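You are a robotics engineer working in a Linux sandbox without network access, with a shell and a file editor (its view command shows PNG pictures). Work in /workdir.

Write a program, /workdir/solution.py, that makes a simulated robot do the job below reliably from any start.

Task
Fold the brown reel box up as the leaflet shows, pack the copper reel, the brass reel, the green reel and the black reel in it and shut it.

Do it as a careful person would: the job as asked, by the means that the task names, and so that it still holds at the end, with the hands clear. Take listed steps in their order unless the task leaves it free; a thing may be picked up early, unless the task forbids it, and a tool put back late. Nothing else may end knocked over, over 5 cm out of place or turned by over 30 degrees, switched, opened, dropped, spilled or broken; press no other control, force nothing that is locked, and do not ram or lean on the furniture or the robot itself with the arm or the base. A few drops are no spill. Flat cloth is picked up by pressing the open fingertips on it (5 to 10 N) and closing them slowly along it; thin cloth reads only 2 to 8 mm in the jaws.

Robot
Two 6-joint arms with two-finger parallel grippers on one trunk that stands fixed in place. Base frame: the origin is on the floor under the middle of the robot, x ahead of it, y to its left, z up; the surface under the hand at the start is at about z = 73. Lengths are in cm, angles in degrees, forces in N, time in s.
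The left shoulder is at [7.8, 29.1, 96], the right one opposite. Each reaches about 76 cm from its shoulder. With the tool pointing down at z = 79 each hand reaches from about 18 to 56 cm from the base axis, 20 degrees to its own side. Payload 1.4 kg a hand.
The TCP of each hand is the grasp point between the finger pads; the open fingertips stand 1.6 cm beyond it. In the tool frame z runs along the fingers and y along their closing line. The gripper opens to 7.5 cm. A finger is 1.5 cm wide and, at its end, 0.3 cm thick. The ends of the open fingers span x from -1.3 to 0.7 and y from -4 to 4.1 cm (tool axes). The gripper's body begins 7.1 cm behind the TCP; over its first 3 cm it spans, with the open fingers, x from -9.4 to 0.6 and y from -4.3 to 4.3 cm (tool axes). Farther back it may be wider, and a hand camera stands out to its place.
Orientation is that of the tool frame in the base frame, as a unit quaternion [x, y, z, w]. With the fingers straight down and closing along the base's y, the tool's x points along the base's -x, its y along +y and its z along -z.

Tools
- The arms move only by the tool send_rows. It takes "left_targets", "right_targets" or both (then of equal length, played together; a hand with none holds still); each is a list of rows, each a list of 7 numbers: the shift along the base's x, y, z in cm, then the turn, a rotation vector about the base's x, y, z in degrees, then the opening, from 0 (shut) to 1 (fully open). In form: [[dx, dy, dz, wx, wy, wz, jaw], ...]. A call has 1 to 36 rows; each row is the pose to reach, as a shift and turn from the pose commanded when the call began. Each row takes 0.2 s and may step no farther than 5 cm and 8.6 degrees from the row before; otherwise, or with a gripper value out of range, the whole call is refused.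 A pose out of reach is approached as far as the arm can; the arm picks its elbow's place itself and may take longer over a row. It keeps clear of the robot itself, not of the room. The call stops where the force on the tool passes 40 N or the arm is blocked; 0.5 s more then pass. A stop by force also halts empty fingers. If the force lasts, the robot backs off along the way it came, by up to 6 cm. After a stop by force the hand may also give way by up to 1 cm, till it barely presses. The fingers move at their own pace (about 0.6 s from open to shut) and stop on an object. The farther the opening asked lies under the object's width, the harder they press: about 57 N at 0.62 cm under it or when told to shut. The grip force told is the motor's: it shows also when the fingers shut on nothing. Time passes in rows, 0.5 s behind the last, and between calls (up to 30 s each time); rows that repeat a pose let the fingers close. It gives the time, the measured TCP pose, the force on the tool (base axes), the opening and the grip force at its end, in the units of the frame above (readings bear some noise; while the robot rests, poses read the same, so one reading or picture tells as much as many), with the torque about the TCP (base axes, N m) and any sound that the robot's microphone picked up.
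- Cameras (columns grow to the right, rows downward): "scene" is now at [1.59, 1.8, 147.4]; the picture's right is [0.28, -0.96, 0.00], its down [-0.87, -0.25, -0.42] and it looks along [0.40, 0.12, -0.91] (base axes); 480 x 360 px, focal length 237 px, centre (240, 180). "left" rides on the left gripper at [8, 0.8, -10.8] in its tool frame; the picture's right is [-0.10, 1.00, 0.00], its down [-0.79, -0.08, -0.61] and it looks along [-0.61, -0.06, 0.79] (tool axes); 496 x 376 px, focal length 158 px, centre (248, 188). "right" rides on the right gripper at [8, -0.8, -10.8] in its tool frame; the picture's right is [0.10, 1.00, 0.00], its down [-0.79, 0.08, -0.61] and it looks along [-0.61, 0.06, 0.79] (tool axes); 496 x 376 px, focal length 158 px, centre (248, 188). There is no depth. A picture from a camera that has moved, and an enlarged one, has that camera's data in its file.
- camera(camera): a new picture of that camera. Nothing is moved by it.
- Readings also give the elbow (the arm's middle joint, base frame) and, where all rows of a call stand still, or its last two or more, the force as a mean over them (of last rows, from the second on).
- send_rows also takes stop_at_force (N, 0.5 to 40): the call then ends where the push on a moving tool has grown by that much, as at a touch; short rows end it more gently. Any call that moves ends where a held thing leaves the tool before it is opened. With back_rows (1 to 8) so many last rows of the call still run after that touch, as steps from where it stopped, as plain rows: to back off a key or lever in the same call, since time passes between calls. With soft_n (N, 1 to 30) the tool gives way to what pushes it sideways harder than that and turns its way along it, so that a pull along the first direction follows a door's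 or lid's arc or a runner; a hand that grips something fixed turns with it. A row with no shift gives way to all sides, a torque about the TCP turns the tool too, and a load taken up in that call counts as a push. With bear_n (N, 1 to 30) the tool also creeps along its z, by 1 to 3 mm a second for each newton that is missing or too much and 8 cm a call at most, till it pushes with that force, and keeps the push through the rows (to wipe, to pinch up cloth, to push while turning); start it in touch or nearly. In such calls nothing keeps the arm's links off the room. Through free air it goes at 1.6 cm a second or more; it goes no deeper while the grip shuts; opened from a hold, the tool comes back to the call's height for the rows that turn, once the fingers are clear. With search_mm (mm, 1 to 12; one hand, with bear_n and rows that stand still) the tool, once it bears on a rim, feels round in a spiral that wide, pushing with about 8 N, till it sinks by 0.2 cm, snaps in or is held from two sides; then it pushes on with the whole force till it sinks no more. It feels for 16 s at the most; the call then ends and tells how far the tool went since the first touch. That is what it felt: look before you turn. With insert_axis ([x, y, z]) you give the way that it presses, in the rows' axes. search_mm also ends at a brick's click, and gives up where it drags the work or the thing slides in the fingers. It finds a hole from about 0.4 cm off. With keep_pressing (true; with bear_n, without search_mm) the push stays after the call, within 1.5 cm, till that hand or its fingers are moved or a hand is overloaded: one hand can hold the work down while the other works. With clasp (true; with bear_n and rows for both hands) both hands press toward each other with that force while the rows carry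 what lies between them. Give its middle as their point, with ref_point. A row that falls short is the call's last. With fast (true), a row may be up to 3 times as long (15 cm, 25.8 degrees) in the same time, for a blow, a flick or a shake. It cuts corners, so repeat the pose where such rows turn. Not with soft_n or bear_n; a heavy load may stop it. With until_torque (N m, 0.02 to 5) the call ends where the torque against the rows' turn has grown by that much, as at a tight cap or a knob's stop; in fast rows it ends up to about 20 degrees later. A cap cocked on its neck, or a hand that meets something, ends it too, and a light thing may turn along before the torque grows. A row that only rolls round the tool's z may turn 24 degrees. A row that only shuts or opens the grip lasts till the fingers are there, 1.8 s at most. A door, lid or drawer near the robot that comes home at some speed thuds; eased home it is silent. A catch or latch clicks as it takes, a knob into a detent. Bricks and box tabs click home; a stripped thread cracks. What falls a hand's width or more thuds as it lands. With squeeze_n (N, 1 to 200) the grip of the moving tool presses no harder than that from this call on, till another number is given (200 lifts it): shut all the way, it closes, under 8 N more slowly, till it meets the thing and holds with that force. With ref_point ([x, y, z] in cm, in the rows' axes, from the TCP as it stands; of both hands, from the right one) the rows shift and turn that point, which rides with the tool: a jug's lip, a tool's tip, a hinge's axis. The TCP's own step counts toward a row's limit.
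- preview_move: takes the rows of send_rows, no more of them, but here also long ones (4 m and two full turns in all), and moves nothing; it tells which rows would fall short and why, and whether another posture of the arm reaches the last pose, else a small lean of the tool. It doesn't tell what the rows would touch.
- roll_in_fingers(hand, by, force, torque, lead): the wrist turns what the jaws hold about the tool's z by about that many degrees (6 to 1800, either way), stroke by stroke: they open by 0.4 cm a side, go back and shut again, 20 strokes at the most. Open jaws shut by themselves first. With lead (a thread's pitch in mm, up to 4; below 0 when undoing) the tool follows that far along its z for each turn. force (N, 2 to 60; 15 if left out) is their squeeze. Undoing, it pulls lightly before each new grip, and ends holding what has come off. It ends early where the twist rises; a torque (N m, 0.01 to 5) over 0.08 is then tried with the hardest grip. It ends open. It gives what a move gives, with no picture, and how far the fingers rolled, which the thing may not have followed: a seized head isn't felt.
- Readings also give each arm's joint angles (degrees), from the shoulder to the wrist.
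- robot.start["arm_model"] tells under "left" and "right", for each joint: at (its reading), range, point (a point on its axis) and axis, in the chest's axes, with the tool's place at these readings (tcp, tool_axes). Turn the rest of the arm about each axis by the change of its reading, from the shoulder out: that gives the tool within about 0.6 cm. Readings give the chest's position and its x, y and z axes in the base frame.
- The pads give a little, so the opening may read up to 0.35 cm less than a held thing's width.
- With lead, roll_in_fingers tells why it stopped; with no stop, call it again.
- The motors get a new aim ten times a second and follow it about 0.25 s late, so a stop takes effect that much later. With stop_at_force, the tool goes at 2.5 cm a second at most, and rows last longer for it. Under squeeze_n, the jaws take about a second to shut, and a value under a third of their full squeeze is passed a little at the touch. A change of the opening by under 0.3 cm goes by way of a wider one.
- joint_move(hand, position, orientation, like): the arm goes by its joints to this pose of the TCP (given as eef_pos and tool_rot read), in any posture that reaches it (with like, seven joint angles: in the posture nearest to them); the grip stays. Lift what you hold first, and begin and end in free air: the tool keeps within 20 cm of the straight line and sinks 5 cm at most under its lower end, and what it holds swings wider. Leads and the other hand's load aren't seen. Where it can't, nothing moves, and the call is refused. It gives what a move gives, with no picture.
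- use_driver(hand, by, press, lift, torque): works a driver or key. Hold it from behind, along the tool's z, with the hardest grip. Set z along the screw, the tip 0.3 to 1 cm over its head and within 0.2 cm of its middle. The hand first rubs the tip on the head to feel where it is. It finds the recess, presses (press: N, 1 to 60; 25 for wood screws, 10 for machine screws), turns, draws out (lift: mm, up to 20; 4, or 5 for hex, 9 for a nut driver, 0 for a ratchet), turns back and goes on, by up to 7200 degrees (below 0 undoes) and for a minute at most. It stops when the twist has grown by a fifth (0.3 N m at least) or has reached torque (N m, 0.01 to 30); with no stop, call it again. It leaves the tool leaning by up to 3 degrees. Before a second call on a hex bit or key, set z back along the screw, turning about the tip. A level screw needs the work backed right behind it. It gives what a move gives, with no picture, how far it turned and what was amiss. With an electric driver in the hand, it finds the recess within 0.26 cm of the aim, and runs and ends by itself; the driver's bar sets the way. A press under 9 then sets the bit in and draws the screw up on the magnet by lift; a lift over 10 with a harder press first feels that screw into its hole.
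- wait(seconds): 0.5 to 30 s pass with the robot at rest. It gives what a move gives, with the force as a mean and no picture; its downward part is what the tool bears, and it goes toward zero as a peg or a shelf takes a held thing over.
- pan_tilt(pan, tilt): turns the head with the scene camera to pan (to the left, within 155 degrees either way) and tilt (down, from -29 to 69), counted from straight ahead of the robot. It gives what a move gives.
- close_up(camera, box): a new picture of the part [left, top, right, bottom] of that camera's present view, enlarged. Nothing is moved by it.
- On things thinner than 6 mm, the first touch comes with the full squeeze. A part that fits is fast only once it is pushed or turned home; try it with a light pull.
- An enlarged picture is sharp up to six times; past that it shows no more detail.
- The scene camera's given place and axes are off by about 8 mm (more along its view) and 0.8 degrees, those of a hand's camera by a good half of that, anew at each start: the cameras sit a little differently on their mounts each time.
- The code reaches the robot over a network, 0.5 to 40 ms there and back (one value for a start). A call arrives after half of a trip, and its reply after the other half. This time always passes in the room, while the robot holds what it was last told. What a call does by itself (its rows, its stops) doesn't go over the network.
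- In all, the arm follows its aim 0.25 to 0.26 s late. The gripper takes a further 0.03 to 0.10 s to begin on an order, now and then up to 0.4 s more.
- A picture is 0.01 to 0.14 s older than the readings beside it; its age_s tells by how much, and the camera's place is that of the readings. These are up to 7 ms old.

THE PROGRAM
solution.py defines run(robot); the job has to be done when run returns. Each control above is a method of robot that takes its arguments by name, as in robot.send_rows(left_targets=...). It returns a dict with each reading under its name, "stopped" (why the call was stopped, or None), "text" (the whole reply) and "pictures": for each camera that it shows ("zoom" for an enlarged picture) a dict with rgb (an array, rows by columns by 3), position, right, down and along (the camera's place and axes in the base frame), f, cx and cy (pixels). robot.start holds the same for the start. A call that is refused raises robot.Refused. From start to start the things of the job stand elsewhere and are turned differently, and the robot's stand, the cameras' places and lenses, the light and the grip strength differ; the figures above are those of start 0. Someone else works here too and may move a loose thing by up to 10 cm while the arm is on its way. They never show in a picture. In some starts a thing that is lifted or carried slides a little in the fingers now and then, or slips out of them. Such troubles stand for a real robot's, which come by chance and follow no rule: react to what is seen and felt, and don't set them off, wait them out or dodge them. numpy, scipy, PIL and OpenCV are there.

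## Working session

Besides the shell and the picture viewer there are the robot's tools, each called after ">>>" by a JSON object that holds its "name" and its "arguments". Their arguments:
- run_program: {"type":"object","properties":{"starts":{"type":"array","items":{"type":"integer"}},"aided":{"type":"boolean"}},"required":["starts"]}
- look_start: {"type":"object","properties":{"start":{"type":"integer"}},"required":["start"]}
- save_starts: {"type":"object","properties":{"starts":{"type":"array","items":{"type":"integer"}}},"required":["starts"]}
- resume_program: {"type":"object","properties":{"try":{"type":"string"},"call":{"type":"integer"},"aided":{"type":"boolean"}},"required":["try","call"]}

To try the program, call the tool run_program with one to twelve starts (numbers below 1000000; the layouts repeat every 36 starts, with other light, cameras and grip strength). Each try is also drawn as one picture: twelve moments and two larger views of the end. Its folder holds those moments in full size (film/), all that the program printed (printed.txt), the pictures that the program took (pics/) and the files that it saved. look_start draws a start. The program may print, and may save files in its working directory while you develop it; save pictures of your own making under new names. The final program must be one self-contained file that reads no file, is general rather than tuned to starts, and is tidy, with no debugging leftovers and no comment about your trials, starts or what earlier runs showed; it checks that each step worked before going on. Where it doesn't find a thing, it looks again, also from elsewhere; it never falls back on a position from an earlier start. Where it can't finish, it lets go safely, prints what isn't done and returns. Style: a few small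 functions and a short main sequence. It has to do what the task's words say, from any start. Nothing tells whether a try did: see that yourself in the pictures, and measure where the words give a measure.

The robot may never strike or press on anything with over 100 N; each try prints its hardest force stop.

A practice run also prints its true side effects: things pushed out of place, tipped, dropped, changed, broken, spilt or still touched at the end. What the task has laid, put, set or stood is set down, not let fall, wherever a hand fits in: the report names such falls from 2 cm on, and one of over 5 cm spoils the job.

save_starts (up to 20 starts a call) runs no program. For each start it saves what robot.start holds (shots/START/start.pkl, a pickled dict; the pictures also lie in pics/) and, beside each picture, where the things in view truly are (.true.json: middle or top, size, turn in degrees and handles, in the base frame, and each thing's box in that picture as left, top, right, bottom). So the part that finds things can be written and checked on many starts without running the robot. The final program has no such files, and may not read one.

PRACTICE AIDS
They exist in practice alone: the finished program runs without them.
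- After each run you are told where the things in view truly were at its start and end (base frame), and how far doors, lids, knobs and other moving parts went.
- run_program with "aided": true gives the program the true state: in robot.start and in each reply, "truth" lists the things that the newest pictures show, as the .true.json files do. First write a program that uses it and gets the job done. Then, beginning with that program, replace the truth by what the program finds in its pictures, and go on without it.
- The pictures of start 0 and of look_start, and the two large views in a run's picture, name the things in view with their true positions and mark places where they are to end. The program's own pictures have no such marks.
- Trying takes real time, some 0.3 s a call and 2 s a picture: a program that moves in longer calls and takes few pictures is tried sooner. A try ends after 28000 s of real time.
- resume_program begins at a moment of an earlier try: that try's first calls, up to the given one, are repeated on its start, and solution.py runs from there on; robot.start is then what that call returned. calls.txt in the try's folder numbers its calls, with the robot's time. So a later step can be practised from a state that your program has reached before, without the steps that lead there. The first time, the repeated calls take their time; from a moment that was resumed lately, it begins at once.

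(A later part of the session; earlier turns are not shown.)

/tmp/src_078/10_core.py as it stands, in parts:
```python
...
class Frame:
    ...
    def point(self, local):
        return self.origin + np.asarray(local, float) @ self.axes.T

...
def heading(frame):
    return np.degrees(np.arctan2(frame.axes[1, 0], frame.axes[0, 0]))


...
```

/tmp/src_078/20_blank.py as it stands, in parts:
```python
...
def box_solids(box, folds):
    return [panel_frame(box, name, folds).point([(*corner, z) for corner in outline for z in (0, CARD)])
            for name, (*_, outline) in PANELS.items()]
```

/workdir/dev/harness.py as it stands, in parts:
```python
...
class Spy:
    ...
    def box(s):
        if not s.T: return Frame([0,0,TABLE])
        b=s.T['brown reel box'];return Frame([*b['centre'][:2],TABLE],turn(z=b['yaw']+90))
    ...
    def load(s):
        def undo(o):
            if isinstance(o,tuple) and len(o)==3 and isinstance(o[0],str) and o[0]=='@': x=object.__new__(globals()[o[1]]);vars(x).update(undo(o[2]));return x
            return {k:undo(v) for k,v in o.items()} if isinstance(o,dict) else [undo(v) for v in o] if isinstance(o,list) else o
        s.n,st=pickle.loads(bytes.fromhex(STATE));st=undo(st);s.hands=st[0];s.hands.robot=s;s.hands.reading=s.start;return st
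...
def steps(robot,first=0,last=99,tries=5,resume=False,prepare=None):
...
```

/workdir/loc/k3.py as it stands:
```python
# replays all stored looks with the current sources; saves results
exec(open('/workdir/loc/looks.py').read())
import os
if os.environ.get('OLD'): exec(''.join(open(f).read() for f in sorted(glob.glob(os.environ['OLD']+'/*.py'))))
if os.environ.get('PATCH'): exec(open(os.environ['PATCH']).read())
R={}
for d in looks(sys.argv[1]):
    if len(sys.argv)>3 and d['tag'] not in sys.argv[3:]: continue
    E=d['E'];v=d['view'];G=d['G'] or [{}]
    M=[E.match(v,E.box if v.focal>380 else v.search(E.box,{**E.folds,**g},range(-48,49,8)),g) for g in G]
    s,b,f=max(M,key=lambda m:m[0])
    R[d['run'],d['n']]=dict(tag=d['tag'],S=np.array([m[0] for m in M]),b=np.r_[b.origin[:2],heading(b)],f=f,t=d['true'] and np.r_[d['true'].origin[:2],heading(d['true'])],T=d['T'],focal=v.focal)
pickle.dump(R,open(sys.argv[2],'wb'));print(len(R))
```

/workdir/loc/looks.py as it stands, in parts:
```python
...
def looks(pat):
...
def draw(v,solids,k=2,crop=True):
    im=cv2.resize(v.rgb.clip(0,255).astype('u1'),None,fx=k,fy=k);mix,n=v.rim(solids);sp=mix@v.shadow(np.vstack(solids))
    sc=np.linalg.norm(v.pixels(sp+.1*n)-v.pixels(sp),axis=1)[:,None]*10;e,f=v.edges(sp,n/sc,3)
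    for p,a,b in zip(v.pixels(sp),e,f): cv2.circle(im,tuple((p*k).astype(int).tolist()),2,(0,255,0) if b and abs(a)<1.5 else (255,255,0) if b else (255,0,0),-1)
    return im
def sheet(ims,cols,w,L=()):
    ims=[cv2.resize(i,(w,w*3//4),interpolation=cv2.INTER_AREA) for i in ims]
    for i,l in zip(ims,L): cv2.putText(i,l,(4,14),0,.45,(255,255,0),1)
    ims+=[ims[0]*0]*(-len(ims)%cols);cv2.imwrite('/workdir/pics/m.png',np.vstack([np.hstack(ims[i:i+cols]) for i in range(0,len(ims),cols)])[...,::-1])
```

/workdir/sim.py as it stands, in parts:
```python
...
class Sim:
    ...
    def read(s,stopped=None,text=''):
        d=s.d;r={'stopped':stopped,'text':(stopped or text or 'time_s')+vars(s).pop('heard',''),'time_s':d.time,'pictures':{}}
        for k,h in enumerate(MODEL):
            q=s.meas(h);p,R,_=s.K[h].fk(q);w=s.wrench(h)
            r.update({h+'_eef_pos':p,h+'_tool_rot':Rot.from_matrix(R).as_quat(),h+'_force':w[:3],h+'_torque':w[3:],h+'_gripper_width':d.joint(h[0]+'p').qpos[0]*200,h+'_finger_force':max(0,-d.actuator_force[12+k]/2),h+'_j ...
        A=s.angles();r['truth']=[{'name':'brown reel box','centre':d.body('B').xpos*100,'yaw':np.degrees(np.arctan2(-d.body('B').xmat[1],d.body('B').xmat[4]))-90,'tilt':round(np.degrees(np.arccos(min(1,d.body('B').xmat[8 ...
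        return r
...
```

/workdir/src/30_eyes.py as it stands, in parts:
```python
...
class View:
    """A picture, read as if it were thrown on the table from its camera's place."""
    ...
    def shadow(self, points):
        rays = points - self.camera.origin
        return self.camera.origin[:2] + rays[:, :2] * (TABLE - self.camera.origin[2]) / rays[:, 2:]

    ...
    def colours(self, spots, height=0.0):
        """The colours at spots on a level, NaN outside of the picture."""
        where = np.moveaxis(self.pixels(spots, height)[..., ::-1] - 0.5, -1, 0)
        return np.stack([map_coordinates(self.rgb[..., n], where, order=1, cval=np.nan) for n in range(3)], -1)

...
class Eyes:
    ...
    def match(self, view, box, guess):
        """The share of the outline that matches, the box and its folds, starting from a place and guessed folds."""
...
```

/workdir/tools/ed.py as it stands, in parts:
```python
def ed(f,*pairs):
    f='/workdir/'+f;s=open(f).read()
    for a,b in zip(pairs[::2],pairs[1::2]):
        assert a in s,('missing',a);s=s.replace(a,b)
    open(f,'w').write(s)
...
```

```bash
cd /workdir && cat > loc/k4.py <<'E'
import pickle,sys,numpy as np,collections
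np.set_printoptions(precision=2,suppress=True,linewidth=200)
A,B=[pickle.load(open(f,'rb')) for f in sys.argv[1:3]]
by=collections.defaultdict(list)
for k in B: by[B[k]['tag']].append(k)
for tag,K in by.items():
    out=f'{tag:12s} {len(K):4d}'
    for R in (A,B):
        S=np.array([R[k]['S'].max() for k in K]);e=np.array([np.linalg.norm((R[k]['b']-R[k]['t'])[:2]) for k in K if R[k]['t'] is not None])
        out+=f' | share min {S.min():.2f} p5 {np.percentile(S,5):.2f} med {np.median(S):.2f} err med {np.median(e):.2f} max {e.max():.2f}'
    print(out)
for k in B:
    a,b=A[k],B[k];df={n:(round(a['f'][n]),round(b['f'][n])) for n in a['f'] if abs(a['f'][n]-b['f'][n])>6}
    if df or abs(a['b']-b['b'])[:2].max()>.3: print(k,a['tag'],a['S'],b['S'],b['b']-a['b'],df)
print()
for k in by['lid_angle']:
    if B[k]['b'][2]>45: print(k,A[k]['S'],B[k]['S'],round(B[k]['f']['back']),round(B[k]['f']['lid']))
E
python3 loc/k4.py /tmp/old.pkl /tmp/new.pkl
```

```text
hold_front    211 | share min 0.44 p5 0.79 med 0.93 err med 0.13 max 2.84 | share min 0.43 p5 0.78 med 0.93 err med 0.13 max 2.84
raise_back     59 | share min 0.76 p5 0.85 med 0.94 err med 0.14 max 0.50 | share min 0.74 p5 0.85 med 0.94 err med 0.14 max 0.50
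fold_wing      56 | share min 0.87 p5 0.95 med 0.98 err med 0.13 max 0.31 | share min 0.74 p5 0.83 med 0.98 err med 0.13 max 0.31
measure        28 | share min 0.94 p5 0.94 med 0.96 err med 0.16 max 0.27 | share min 0.94 p5 0.94 med 0.96 err med 0.16 max 0.27
place_box     241 | share min 0.86 p5 0.88 med 1.00 err med 0.16 max 0.27 | share min 0.86 p5 0.88 med 1.00 err med 0.16 max 0.27
fold_side     166 | share min 0.77 p5 0.84 med 1.00 err med 0.16 max 0.26 | share min 0.77 p5 0.84 med 1.00 err med 0.16 max 0.26
fold_ears     112 | share min 0.79 p5 0.84 med 0.99 err med 0.16 max 0.25 | share min 0.79 p5 0.84 med 0.99 err med 0.16 max 0.25
fold_front     58 | share min 0.80 p5 0.90 med 0.98 err med 0.96 max 2.29 | share min 0.80 p5 0.90 med 0.98 err med 0.96 max 2.29
lock_front     32 | share min 0.73 p5 0.78 med 0.90 err med 0.09 max 0.13 | share min 0.73 p5 0.78 med 0.90 err med 0.09 max 0.13
pack_reel     214 | share min 0.78 p5 0.81 med 0.95 err med 0.13 max 0.19 | share min 0.77 p5 0.81 med 0.96 err med 0.13 max 0.19
lid_angle      54 | share min 0.75 p5 0.79 med 0.90 err med 0.14 max 0.41 | share min 0.67 p5 0.70 med 0.91 err med 0.14 max 0.41
shut_lid       26 | share min 0.81 p5 0.87 med 0.95 err med 0.11 max 0.77 | share min 0.81 p5 0.88 med 0.95 err med 0.11 max 0.77
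prepare         2 | share min 0.81 p5 0.81 med 0.85 err med 0.07 max 0.09 | share min 0.81 p5 0.81 med 0.85 err med 0.07 max 0.09
('065_start47', 220) lid_angle [0.97 0.96 0.74 0.78] [0.97 0.97 0.74 0.74] [-0.    0.01 -0.01] {'back': (43, 34), 'lid': (0, 14), 'flap': (57, 50)}
('067_start53', 221) lid_angle [0.94 0.97 0.57 0.76] [0.94 0.94 0.55 0.73] [-0.   -0.01  0.02] {'back': (28, 36), 'lid': (13, 0)}
('078_start103', 222) lid_angle [0.96 0.96 0.56 0.73] [0.96 0.95 0.54 0.7 ] [ 0.   -0.    0.06] {'back': (30, 36), 'lid': (12, 0)}
('078_start103', 240) lid_angle [0.22 0.85 0.91 0.81] [0.22 0.71 0.44 0.84] [-0.   -0.03  0.18] {'lid': (50, 92), 'flap': (50, 92)}

('065_start39', 250) [0.4  0.47 0.66 0.84] [0.4  0.47 0.67 0.71] 92 92
('065_start43', 259) [0.21 0.87 0.94 0.88] [0.21 0.67 0.94 0.88] 96 83
('065_start44', 254) [0.38 0.44 0.68 0.83] [0.38 0.44 0.67 0.81] 90 92
('065_start46', 242) [0.31 0.35 0.58 0.81] [0.31 0.35 0.58 0.81] 88 92
('065_start47', 237) [0.34 0.38 0.62 0.76] [0.34 0.38 0.6  0.69] 91 92
('067_start50', 255) [0.35 0.41 0.58 0.86] [0.35 0.4  0.59 0.87] 89 92
('067_start51', 268) [0.33 0.38 0.67 0.81] [0.34 0.39 0.68 0.84] 88 92
('067_start53', 238) [0.35 0.41 0.62 0.81] [0.34 0.41 0.6  0.87] 89 92
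('067_start54', 281) [0.35 0.38 0.51 0.79] [0.35 0.38 0.52 0.79] 89 92
('067_start55', 254) [0.4  0.48 0.66 0.96] [0.4  0.48 0.67 0.99] 87 92
('067_start57', 254) [0.37 0.44 0.68 0.83] [0.37 0.44 0.69 0.85] 90 92
('067_start74', 291) [0.43 0.48 0.69 0.88] [0.43 0.48 0.69 0.85] 90 92
('073_start85', 237) [0.19 0.93 0.91 0.93] [0.19 0.67 0.89 0.93] 96 92
('073_start92', 280) [0.22 0.48 0.94 0.92] [0.12 0.48 0.93 0.92] 95 84
('073_start94', 244) [0.35 0.39 0.62 0.82] [0.35 0.4  0.61 0.83] 87 92
('073_start95', 253) [0.4  0.46 0.69 0.88] [0.4  0.46 0.67 0.86] 90 92
('073_start96', 256) [0.4  0.45 0.67 0.79] [0.4  0.45 0.64 0.69] 94 92
('073_start97', 255) [0.35 0.38 0.66 0.83] [0.35 0.39 0.64 0.84] 88 92
('073_start98', 247) [0.4  0.47 0.67 0.95] [0.4  0.47 0.68 0.97] 87 92
('073_start99', 261) [0.4  0.47 0.68 0.89] [0.4  0.47 0.67 0.92] 87 92
('078_start100', 258) [0.41 0.47 0.68 0.86] [0.41 0.47 0.68 0.86] 90 92
('078_start102', 258) [0.36 0.42 0.67 0.83] [0.36 0.42 0.67 0.85] 87 92
('078_start103', 240) [0.22 0.85 0.91 0.81] [0.22 0.71 0.44 0.84] 94 92
('078_start103', 247) [0.51 0.34 0.6  0.81] [0.47 0.35 0.6  0.81] 87 92
('078_start103', 259) [0.8  0.34 0.52 0.8 ] [0.81 0.34 0.52 0.81] 89 92
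('078_start104', 239) [0.36 0.4  0.62 0.75] [0.35 0.41 0.61 0.67] 91 92
('078_start105', 264) [0.35 0.41 0.65 0.88] [0.35 0.41 0.64 0.91] 88 92
('078_start107', 253) [0.38 0.43 0.69 0.86] [0.38 0.43 0.68 0.85] 87 92
```

```bash
cd /workdir && export OMP_NUM_THREADS=1 OPENBLAS_NUM_THREADS=1; cat > loc/k5.py <<'E'
exec(open('/workdir/loc/looks.py').read())
for d in [*looks('078_start104'),*looks('073_start96')]:
    if d['tag']!='lid_angle' or heading(d['E'].box)<45 or d['view'].focal<600: continue
    E=d['E'];v=d['view']
    for P in ([(u,0,5.2) for u in np.arange(-4.5,-8,-.15)],[(0,u,5.2) for u in np.arange(-7.5,-10.5,-.15)],[(u,0,5.2) for u in np.arange(5.5,9,.15)]):
        sp=v.shadow(E.box.point(P));c=v.colours(sp)
        print(c[:,0].astype(int));print(c[:,2].astype(int));print((v.warmth(sp)*100).astype(int));print()
E
python3 loc/k5.py
cat > /tmp/p1.py <<'E'
def warmth(self, spots):
    red, _, blue = np.moveaxis(self.colours(spots), -1, 0)
    return (red - blue+6) / (red + blue + 20)
View.warmth=warmth
E
cat > /tmp/p2.py <<'E'
def warmth(self, spots):
    red, _, blue = np.moveaxis(self.colours(spots), -1, 0)
    return (red - blue+3) / (red + blue + 10)
View.warmth=warmth
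E
PATCH=/tmp/p1.py python3 loc/k3.py '0[67][5738]_*' /tmp/p1.pkl lid_angle & PATCH=/tmp/p2.py python3 loc/k3.py '0[67][5738]_*' /tmp/p2.pkl lid_angle; wait; python3 loc/k4.py /tmp/p1.pkl /tmp/p2.pkl
```

```text
[157 168 169 169 166 153 143 122  51  34  36 109 160 166 171 166 147 113 103 103 104 106 108 108]
[ 82  89  90  90  90  80  77  68  18   6   6  58  88  88  92  91  92  89  95  98  98 100 102 102]
[28 28 28 28 27 28 27 25 36 45 47 27 26 28 27 27 21 10  3  2  2  2  2  2]

[172 170 169 167 161 155 138  84  58  76 117  90 103 104 105 106 107 108 108 109]
[ 89  88  88  88  86  85  77  39  23  39  80  66  90  98 101 103 104 104 104 105]
[29 29 29 28 28 26 25 31 33 27 16 13  5  2  1  1  1  1  1  2]

[167 149 146 166 166 164 159 155  98  41  44  47  52  61  67  73  79  85  91  95  99 101 103 103]
[90 78 76 90 87 86 85 89 56 24 35 40 47 55 61 68 73 80 85 90 93 95 97 97]
[27 28 28 27 28 28 28 24 23 19  8  6  4  4  4  3  3  2  2  2  2  2  2  2]

[220 220 218 218 220 222 221 222 221 220 224 225 218 210 210 150  44  50 157 204 210 214 207 185]
[118 116 115 115 116 119 119 119 117 117 121 123 118 113 119  84   9  13  88 113 112 116 115 117]
[28 28 29 29 28 28 28 28 28 28 28 27 28 28 25 25 47 43 25 27 28 28 26 21]

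[212 212 212 213 212 210 205 198 183 140 147 108 128 135 134 134 135 136 136 137]
[112 111 111 112 112 110 106 106 100  69  89  67 106 123 125 126 127 128 128 128]
[29 29 29 29 29 29 29 28 27 30 22 21  8  4  3  3  2  2  2  3]

[194 173  68  41  45  52  61  72  84  95 105 114 120 124 126 129 131 132 132 133 134 135 137 138]
[105 102  32  28  38  45  54  66  77  88  97 104 111 115 117 119 121 122 123 123 124 125 127 127]
[27 23 29 14  6  5  4  3  3  3  3  3  3  3  3  3  3  3  3  3  3  3  3  3]

54
54
lid_angle      54 | share min 0.65 p5 0.68 med 0.89 err med 0.14 max 0.56 | share min 0.63 p5 0.68 med 0.89 err med 0.14 max 0.55
('065_start39', 250) lid_angle [0.4  0.47 0.64 0.68] [0.4  0.46 0.68 0.66] [ 0.02  0.06 -0.66] {'lid': (92, 78), 'flap': (92, 58)}
('067_start51', 251) lid_angle [0.79 0.79 0.41 0.69] [0.77 0.77 0.45 0.65] [ 0.    0.   -0.02] {'back': (38, 30), 'lid': (0, 14), 'flap': (58, 51)}
('067_start55', 237) lid_angle [0.94 0.94 0.5  0.73] [0.95 0.94 0.67 0.73] [ 0.   -0.    0.01] {'back': (29, 38), 'lid': (13, 0), 'flap': (48, 54)}
('073_start85', 219) lid_angle [0.85 0.86 0.49 0.75] [0.85 0.85 0.49 0.75] [ 0.    0.01 -0.02] {'back': (33, 41), 'lid': (15, 0), 'flap': (51, 59)}
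('073_start96', 256) lid_angle [0.4  0.45 0.67 0.67] [0.4  0.45 0.65 0.68] [-0.02 -0.04  0.47] {'back': (106, 96), 'lid': (71, 92), 'flap': (52, 92)}
('078_start103', 240) lid_angle [0.21 0.68 0.94 0.93] [0.22 0.68 0.93 0.94] [-0.01  0.12 -0.46] {'lid': (84, 92), 'flap': (66, 92)}
('078_start104', 222) lid_angle [0.95 0.95 0.47 0.66] [0.95 0.95 0.47 0.71] [ 0.01 -0.01  0.03] {'back': (43, 32), 'lid': (0, 17), 'flap': (58, 49)}

('065_start39', 250) [0.4  0.47 0.64 0.68] [0.4  0.46 0.68 0.66] 98 78
('065_start43', 259) [0.21 0.67 0.85 0.91] [0.21 0.66 0.85 0.91] 96 92
('065_start44', 254) [0.39 0.45 0.65 0.86] [0.38 0.44 0.66 0.85] 90 92
('065_start46', 242) [0.3  0.35 0.63 0.81] [0.3  0.35 0.61 0.81] 89 92
('065_start47', 237) [0.33 0.37 0.61 0.66] [0.33 0.37 0.62 0.66] 93 92
('067_start50', 255) [0.35 0.39 0.58 0.78] [0.34 0.38 0.57 0.78] 90 92
('067_start51', 268) [0.33 0.38 0.63 0.83] [0.32 0.38 0.64 0.82] 88 92
('067_start53', 238) [0.34 0.4  0.62 0.87] [0.33 0.4  0.6  0.86] 90 92
('067_start54', 281) [0.27 0.34 0.52 0.78] [0.26 0.34 0.52 0.8 ] 89 92
('067_start55', 254) [0.4  0.47 0.62 0.84] [0.4  0.47 0.68 0.87] 90 92
('067_start57', 254) [0.36 0.42 0.67 0.86] [0.36 0.42 0.67 0.86] 90 92
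('067_start74', 291) [0.43 0.48 0.67 0.71] [0.43 0.48 0.66 0.72] 93 92
('073_start85', 237) [0.17 0.66 0.86 0.91] [0.16 0.66 0.89 0.91] 92 92
('073_start92', 280) [0.13 0.68 0.89 0.92] [0.14 0.68 0.88 0.93] 96 92
('073_start94', 244) [0.33 0.37 0.59 0.72] [0.33 0.37 0.56 0.72] 90 92
('073_start95', 253) [0.4  0.46 0.61 0.96] [0.4  0.46 0.67 0.96] 90 92
('073_start96', 256) [0.4  0.45 0.67 0.67] [0.4  0.45 0.65 0.68] 96 92
('073_start97', 255) [0.33 0.37 0.62 0.8 ] [0.32 0.37 0.61 0.81] 90 92
('073_start98', 247) [0.4  0.47 0.67 0.99] [0.4  0.47 0.67 0.99] 89 92
('073_start99', 261) [0.41 0.47 0.66 0.85] [0.39 0.47 0.67 0.83] 89 92
('078_start100', 258) [0.41 0.47 0.65 0.7 ] [0.41 0.47 0.65 0.7 ] 91 92
('078_start102', 258) [0.34 0.4  0.66 0.76] [0.34 0.4  0.66 0.77] 90 92
('078_start103', 240) [0.21 0.68 0.94 0.93] [0.22 0.68 0.93 0.94] 96 92
('078_start103', 247) [0.46 0.35 0.57 0.82] [0.46 0.34 0.56 0.81] 89 92
('078_start103', 259) [0.8  0.34 0.52 0.8 ] [0.81 0.34 0.52 0.81] 89 92
('078_start104', 239) [0.33 0.38 0.58 0.65] [0.33 0.38 0.58 0.63] 93 92
('078_start105', 264) [0.34 0.4  0.64 0.87] [0.34 0.4  0.62 0.87] 88 92
('078_start107', 253) [0.38 0.43 0.67 0.74] [0.38 0.43 0.67 0.75] 91 92
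```

```bash
cd /workdir && export OMP_NUM_THREADS=1 OPENBLAS_NUM_THREADS=1; cat > loc/k5.py <<'E'
exec(open('/workdir/loc/looks.py').read())
R=[]
for d in looks('0[4-7]*'):
    if d['tag']!='measure': continue
    E=d['E'];v=d['view']
    R.append([np.median(v.warmth(E.box.point(P)[:,:2])) for P in ([(u,0,0) for u in range(-5,20)],[(u,s*15.5,0) for u in range(-5,10) for s in(1,-1)])])
R=np.array(R);print(len(R),R.min(0),np.median(R,0),R.max(0),(R[:,0]-R[:,1]).min())
E
python3 loc/k5.py
cat > /tmp/p1.py <<'E'
def warmth(self, spots):
    red, _, blue = np.moveaxis(self.colours(spots), -1, 0)
    return np.minimum((red - blue) / (red + blue + 20),.28)
View.warmth=warmth
E
cat > /tmp/p2.py <<'E'
def edges(self, spots, steps, reach):
        offsets = np.arange(-reach - 1.5, reach + 1.6, 0.5)
        warmth = self.warmth(spots[:, None] + steps[:, None] * offsets[:, None])
        warmth = np.minimum(warmth, np.nanpercentile(np.append(warmth,1), 80))
        drop, offsets = np.nan_to_num(warmth[:, :-6] - warmth[:, 6:]), offsets[3:-3]
        best, most = drop.argmax(1)[:, None], drop.max(1, keepdims=True)
        weights = np.maximum(drop - most / 2, 0) * (abs(np.arange(len(offsets)) - best) < 6) + 1e-9
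        return weights @ offsets / weights.sum(1), most[:, 0] > max(0.025, 0.3 * np.percentile(np.append(most, 0), 75))
View.edges=edges
E
PATCH=/tmp/p1.py python3 loc/k3.py '0[67][5738]_*' /tmp/p1.pkl & PATCH=/tmp/p2.py python3 loc/k3.py '0[67][5738]_*' /tmp/p2.pkl; wait; python3 loc/k4.py /tmp/p1.pkl /tmp/p2.pkl
```

```text
57 [ 0.14 -0.09] [ 0.21 -0.03] [0.28 0.05] 0.18991998
1259
1259
hold_front    211 | share min 0.41 p5 0.80 med 0.94 err med 0.10 max 2.84 | share min 0.34 p5 0.80 med 0.95 err med 0.10 max 2.86
raise_back     59 | share min 0.74 p5 0.85 med 0.94 err med 0.13 max 0.50 | share min 0.76 p5 0.86 med 0.94 err med 0.12 max 0.51
fold_wing      56 | share min 0.74 p5 0.85 med 0.99 err med 0.12 max 0.27 | share min 0.77 p5 0.86 med 0.99 err med 0.09 max 0.26
measure        28 | share min 0.94 p5 0.94 med 0.96 err med 0.16 max 0.27 | share min 0.94 p5 0.94 med 0.96 err med 0.15 max 0.27
place_box     241 | share min 0.85 p5 0.88 med 1.00 err med 0.16 max 0.27 | share min 0.85 p5 0.86 med 1.00 err med 0.15 max 0.27
fold_side     166 | share min 0.77 p5 0.83 med 1.00 err med 0.16 max 0.26 | share min 0.77 p5 0.79 med 1.00 err med 0.15 max 0.26
fold_ears     112 | share min 0.79 p5 0.82 med 0.99 err med 0.16 max 0.25 | share min 0.77 p5 0.81 med 0.99 err med 0.16 max 0.25
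fold_front     58 | share min 0.80 p5 0.89 med 0.98 err med 0.92 max 2.24 | share min 0.80 p5 0.87 med 0.98 err med 0.93 max 2.25
lock_front     32 | share min 0.73 p5 0.78 med 0.91 err med 0.07 max 0.13 | share min 0.73 p5 0.78 med 0.92 err med 0.06 max 0.11
pack_reel     214 | share min 0.82 p5 0.85 med 0.97 err med 0.11 max 0.19 | share min 0.82 p5 0.86 med 0.98 err med 0.10 max 0.18
lid_angle      54 | share min 0.81 p5 0.81 med 0.97 err med 0.11 max 0.19 | share min 0.83 p5 0.87 med 0.99 err med 0.10 max 0.18
shut_lid       26 | share min 0.90 p5 0.92 med 0.96 err med 0.10 max 0.18 | share min 0.90 p5 0.92 med 0.95 err med 0.10 max 0.18
prepare         2 | share min 0.81 p5 0.81 med 0.85 err med 0.07 max 0.09 | share min 0.81 p5 0.81 med 0.86 err med 0.04 max 0.07
('065_start43', 259) lid_angle [0.21 0.71 0.86 0.99] [0.21 0.99 0.87 0.99] [-0.06 -0.02  0.01] {'flap': (92, 64)}
('067_start50', 238) lid_angle [0.91 0.91 0.64 0.73] [0.91 0.92 0.65 0.73] [-0.01 -0.    0.02] {'back': (39, 29), 'lid': (0, 17), 'flap': (63, 53)}
('067_start54', 129) fold_front [0.88 0.94 0.91] [0.81 0.77 0.81] [-0.23 -0.23  0.73] {'front': (28, 77), 'inner': (3, 13)}
('067_start55', 237) lid_angle [0.92 0.92 0.61 0.77] [0.91 0.91 0.62 0.73] [-0.01 -0.02  0.02] {'back': (38, 32), 'lid': (0, 12), 'flap': (54, 48)}
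('073_start97', 238) lid_angle [0.99 1.   0.76 0.76] [1.   1.   0.57 0.73] [-0.01 -0.01  0.03] {'back': (33, 42), 'lid': (15, 0), 'flap': (49, 56)}
('078_start102', 241) lid_angle [0.86 0.86 0.51 0.73] [0.86 0.84 0.58 0.73] [-0.   -0.02  0.16] {'back': (28, 35), 'lid': (14, 0), 'flap': (53, 59)}
('078_start103', 247) lid_angle [0.74 0.39 0.81 0.81] [0.75 0.52 0.89 0.9 ] [-0.03 -0.03  0.01] {'flap': (65, 92)}
('078_start107', 76) fold_side [0.79] [0.77] [ 0.01  0.05 -0.11] {('side', -1): (-2, 6)}
('078_start107', 83) fold_side [0.83] [0.77] [ 0.02  0.02 -0.03] {('side', -1): (0, 7)}
('078_start107', 236) lid_angle [0.96 0.97 0.47 0.73] [0.96 0.91 0.64 0.73] [-0.02 -0.04  0.11] {'back': (28, 36), 'lid': (13, 0)}

('065_start39', 250) [0.46 0.52 0.79 1.  ] [0.46 0.52 0.79 1.  ] 86 92
('065_start43', 259) [0.21 0.71 0.86 0.99] [0.21 0.99 0.87 0.99] 85 92
('065_start44', 254) [0.36 0.4  0.81 0.83] [0.45 0.52 0.67 0.92] 87 92
('065_start46', 242) [0.33 0.38 0.6  0.81] [0.45 0.52 0.67 0.84] 87 92
('065_start47', 237) [0.38 0.42 0.64 0.86] [0.45 0.52 0.72 0.97] 87 92
('067_start50', 255) [0.42 0.47 0.86 0.92] [0.46 0.52 0.78 0.99] 87 92
('067_start51', 268) [0.35 0.4  0.81 0.82] [0.45 0.52 0.9  0.92] 88 92
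('067_start53', 238) [0.37 0.42 0.6  0.85] [0.45 0.52 0.74 0.99] 87 92
('067_start54', 281) [0.35 0.38 0.81 0.81] [0.48 0.52 0.92 0.92] 87 90
('067_start55', 254) [0.45 0.52 0.78 0.99] [0.45 0.52 0.8  1.  ] 87 92
('067_start57', 254) [0.43 0.48 0.67 0.94] [0.45 0.52 0.7  1.  ] 87 92
('067_start74', 291) [0.48 0.52 0.76 1.  ] [0.47 0.52 0.77 1.  ] 87 92
('073_start85', 237) [0.2  0.76 0.76 0.99] [0.13 0.76 0.76 0.99] 85 92
('073_start92', 280) [0.2  0.49 0.81 1.  ] [0.21 0.9  0.82 1.  ] 85 92
('073_start94', 244) [0.35 0.4  0.82 0.83] [0.46 0.52 0.94 0.95] 87 92
('073_start95', 253) [0.45 0.51 0.75 0.97] [0.46 0.53 0.79 1.  ] 87 92
('073_start96', 256) [0.46 0.53 0.72 0.99] [0.46 0.53 0.73 1.  ] 86 92
('073_start97', 255) [0.35 0.41 0.63 0.84] [0.45 0.52 0.76 0.96] 88 92
('073_start98', 247) [0.45 0.51 0.71 0.96] [0.46 0.52 0.79 1.  ] 87 92
('073_start99', 261) [0.41 0.47 0.84 0.93] [0.45 0.52 0.79 0.99] 87 92
('078_start100', 258) [0.45 0.52 0.79 0.99] [0.45 0.52 0.79 1.  ] 87 92
('078_start102', 258) [0.37 0.43 0.81 0.84] [0.45 0.52 0.78 0.98] 87 92
('078_start103', 240) [0.21 0.76 0.85 1.  ] [0.2  0.76 0.84 1.  ] 86 92
('078_start103', 247) [0.74 0.39 0.81 0.81] [0.75 0.52 0.89 0.9 ] 87 92
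('078_start103', 259) [0.81 0.39 0.54 0.81] [0.93 0.52 0.85 0.93] 87 92
('078_start104', 239) [0.43 0.49 0.74 0.94] [0.44 0.53 0.77 0.97] 87 92
('078_start105', 264) [0.39 0.45 0.65 0.91] [0.45 0.52 0.74 1.  ] 88 92
('078_start107', 253) [0.35 0.41 0.81 0.85] [0.45 0.52 0.71 0.93] 87 92
```

```bash
cd /workdir && cat > /tmp/e.py <<'E'
from ed import *
ed('src/30_eyes.py',"""offsets[:, None])
        drop,""","""offsets[:, None])
        warmth = np.minimum(warmth, np.nanpercentile(np.append(warmth, 1), 80))  # deep gaps look warmer than the card
        drop,""")
E
PYTHONPATH=tools python3 /tmp/e.py; python3 - <<'E'
import pickle,numpy as np
np.set_printoptions(precision=2,suppress=True,linewidth=200)
A,B=[pickle.load(open(f,'rb')) for f in ('/tmp/old.pkl','/tmp/p2.pkl')]
def tr(b,n): return b['T'].get('brown reel box '+n,{}).get('now')
for tag in ('fold_front','raise_back','fold_wing','fold_side'):
  print(tag)
  for k,b in B.items():
    S=b['S']
    if b['tag']==tag and len(S)>1:
        f=b['f'];val={'fold_front':(f['floor'],f['front']),'raise_back':(f['back'],),'fold_wing':(f['wing',1],f['wing',-1]),'fold_side':(f['side',1],f['side',-1])}[tag]
        if S[0]-S[1:].max()<.06 and (tag=='fold_front' or S[0]<S[1:].max()-.01): print(' ',k,A[k]['S'],S,np.round(val))
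E
```

```text
fold_front
  ('065_start49', 102) [0.91 0.71 0.81] [0.89 0.73 0.83] [ 0. 77.]
  ('067_start54', 129) [0.93 0.97 0.94] [0.81 0.77 0.81] [ 0. 77.]
  ('067_start54', 140) [0.92 0.94 0.9 ] [0.95 0.94 0.89] [39.  3.]
raise_back
  ('067_start55', 164) [0.92 0.9 ] [0.89 0.94] [37.]
  ('078_start107', 174) [0.88 0.88] [0.89 0.9 ] [34.]
fold_wing
  ('073_start98', 150) [0.99 0.99 0.8 ] [0.85 0.99 0.81] [95.  0.]
fold_side
```

```bash
cd /workdir && export OMP_NUM_THREADS=1 OPENBLAS_NUM_THREADS=1; grep -n -B8 -A32 "#12[5-8] lift_front" runs/067_start54/log.txt | cut -c1-190 | head -50; cat > loc/k2.py <<'E'
exec(open('/workdir/loc/looks.py').read())
ims=[];L=[]
for d in [*looks('067_start54'),*looks('065_start49'),*looks('078_start100')]:
    if d['tag']!='fold_front' or 'front' not in d['G'][0]: continue
    E=d['E'];v=d['view']
    for g in d['G']:
        s,b,f=E.match(v,E.box,g)
        print(d['run'],d['n'],'%.2f'%s,b.origin[:2],{k:round(f[k]) for k in ('back','front','inner')})
        ims.append(draw(v,box_solids(b,f),2));L.append(d['run']+' %.2f'%s)
sheet(ims[:12],3,520,L)
E
python3 loc/k2.py
```

```text
105-#120 roll_ear(w) t=244 
106-#121 roll_ear t=246 RS=84 RB=89 BW=-0 LID=0 |r F2 w3.00 
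107-#122 withdraw t=250 |l F2 w7.50 |r F2 w7.46 
108-== 5 (call 122) LS=82 LF=77 LB=88 RS=84 RF=74 RB=89 BW=-0 LID=0
109-   see place_box [0.9] err -0.1,-0.1,0.1 LS=82/82 RS=86/84
110-#124 tip_tray t=256 |l F1 w0.20/53 |r F1 w0.02 
111-#125 tip_tray t=258 box(37.1,-5.0,4.7;0/40) LS=80 BW=36 LID=4 |l e-0.1,0.4,-0.8 F3 w0.20/54 !!ik l [26, 75, 38, 82, 73, 29] 3/0.1 
112-   see fold_front [0.92 0.62 0.57] err -1.6,-0.0,-0.5 BW=41/36 LS=81/80 RS=85/84 tip=40
113:#127 lift_front t=260 box(37.1,-4.9,4.3;0/40) BW=40 LID=0 |r F1 w0.02 
114:#128 lift_front t=264 box(34.2,-4.7,0.0;0/0) LS=89 BW=16 |l F12 w0.20/52 |r e1.6,0.3,0.6 F0 w0.02 !!ik l [26, 75, 38, 82, 73, 29] 3/0.1 
115-   see fold_front [0.93 0.97 0.91] err -0.0,0.0,-0.6 FW=28/1 BW=15/16 LS=89/89
116-!!! MISSED fold the front wall over the ears the front wall has not come up
117-#130 withdraw t=267 LS=84 |l F1 w2.23 
118-#132 withdraw t=270 |l F1 w7.52 
119-#133 withdraw t=274 |r F1 w7.50 
120-#134 withdraw t=276 |l F0 w7.52 
121-#135 withdraw t=277 |r F2 w7.50 
122-   see place_box [0.89] err -0.2,-0.1,-0.2 FW=25/1 BW=16/15 LS=85/84 RS=85/84
123-#137 tip_tray t=282 LS=81 |l F2 w0.22/53 |r F2 w0.00 
124-#138 tip_tray t=284 box(37.2,-4.9,4.7;0/40) BW=37 LID=4 |l e-0.1,0.4,-0.7 F5 w0.22/53 !!ik l [26, 74, 38, 82, 73, 29] 3/0.1 
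125-   see fold_front [0.67 0.62 0.64 0.92 0.94 0.9 ] err -1.6,-0.2,0.0 FW=2/1 BW=39/40 LS=81/80 RS=86/84 tip=39
126-#141 lift_front t=288 box(37.2,-4.8,4.4;0/40) LS=79 BW=40 LID=0 |r F1 w0.00 
127-#142 lift_front t=292 box(35.3,-4.8,0.0;3/0) RS=78 LS=88 RF=85 LF=88 FW=72 WT=7 IW=6 BW=17 |l e0.4,0.2,-0.1 F12 w0.22/53 |r e1.0,0.3,0.4 F2 w0.00 !!ik l [26, 74, 38, 82, 73, 29] 3/0.1 
128-   see fold_front [1.   0.85 0.82] err 0.1,-0.1,0.1 FW=77/72 BW=16/17 LS=83/88
129-#144 roll_front t=296 box(34.9,-4.9,0.1;2/0) RS=89 RF=90 LF=90 FW=90 WT=70 IW=110 |r e-0.2,-0.5,-0.1 F6 w0.87/54 
130-#145 roll_front t=297 box(35.4,-4.7,0.2;2/1) |l F3 w0.22/53 
131-#146 roll_front t=299 |l F3 w2.52 
132-#148 withdraw t=303 |l F2 w7.51 
133-== 6 (call 148) LS=89 LF=90 LB=88 RS=89 RF=90 RB=88 BW=17 LID=0 FW=90 WT=70 IW=110
134-#149 hold_front t=304 box(34.2,-4.4,0.1;-1/0) |r F2 w0.86/53 
135-   see hold_front [0.91] err 0.1,0.0,0.2 BW=16/17
136-#151 lock_front t=305 |r F2 w0.91/14 
137-   see lock_front [0.91] err 0.1,0.0,0.2 BW=16/17
138-#153 lock_front t=309 WT=80 IW=100 |l e-0.2,0.6,0.1 F21 w0.01 >>heard: click, click 
139-#154 lock_front t=310 |r F3 w0.81/53 
140-#155 lock_front t=311 |l F1 w0.01 
141-== 7 (call 155) LS=89 LF=90 LB=88 RS=89 RF=90 RB=88 BW=16 LID=0 FW=90 WT=80 IW=100
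142-#156 hold_front t=312 box(31.4,-4.2,0.2;0/1) |r F4 w0.81/52 
143-   see hold_front [0.99] err 0.1,-0.1,-0.8 BW=17/16
144-#158 raise_back t=317 LB=90 LID=14 LW=4 |l e-0.4,0.0,-0.3 F4 w0.01 
145-#159 raise_back(w) t=319 
146-#160 raise_back t=321 BW=41 LW=2 |l F4 w0.01 
067_start54 129 0.81 [33.98 -4.91] {'back': 16, 'front': 77, 'inner': 13}
067_start54 129 0.77 [34.13 -4.74] {'back': 15, 'front': 29, 'inner': 4}
067_start54 129 0.81 [34.16 -4.73] {'back': 15, 'front': 2, 'inner': 0}
067_start54 143 1.00 [35.37 -4.89] {'back': 16, 'front': 77, 'inner': 13}
067_start54 143 0.84 [35.03 -4.94] {'back': 18, 'front': 18, 'inner': 0}
067_start54 143 0.82 [35.11 -4.95] {'back': 18, 'front': 0, 'inner': 0}
065_start49 102 0.89 [33.97 -4.29] {'back': 17, 'front': 77, 'inner': 13}
065_start49 102 0.73 [33.75 -4.34] {'back': 18, 'front': 30, 'inner': 5}
065_start49 102 0.83 [33.75 -4.34] {'back': 18, 'front': 0, 'inner': 0}
078_start100 128 1.00 [34.2  -0.36] {'back': 18, 'front': 77, 'inner': 13}
078_start100 128 0.70 [33.95 -0.48] {'back': 19, 'front': 30, 'inner': 5}
078_start100 128 0.84 [33.96 -0.45] {'back': 19, 'front': 0, 'inner': 0}
```

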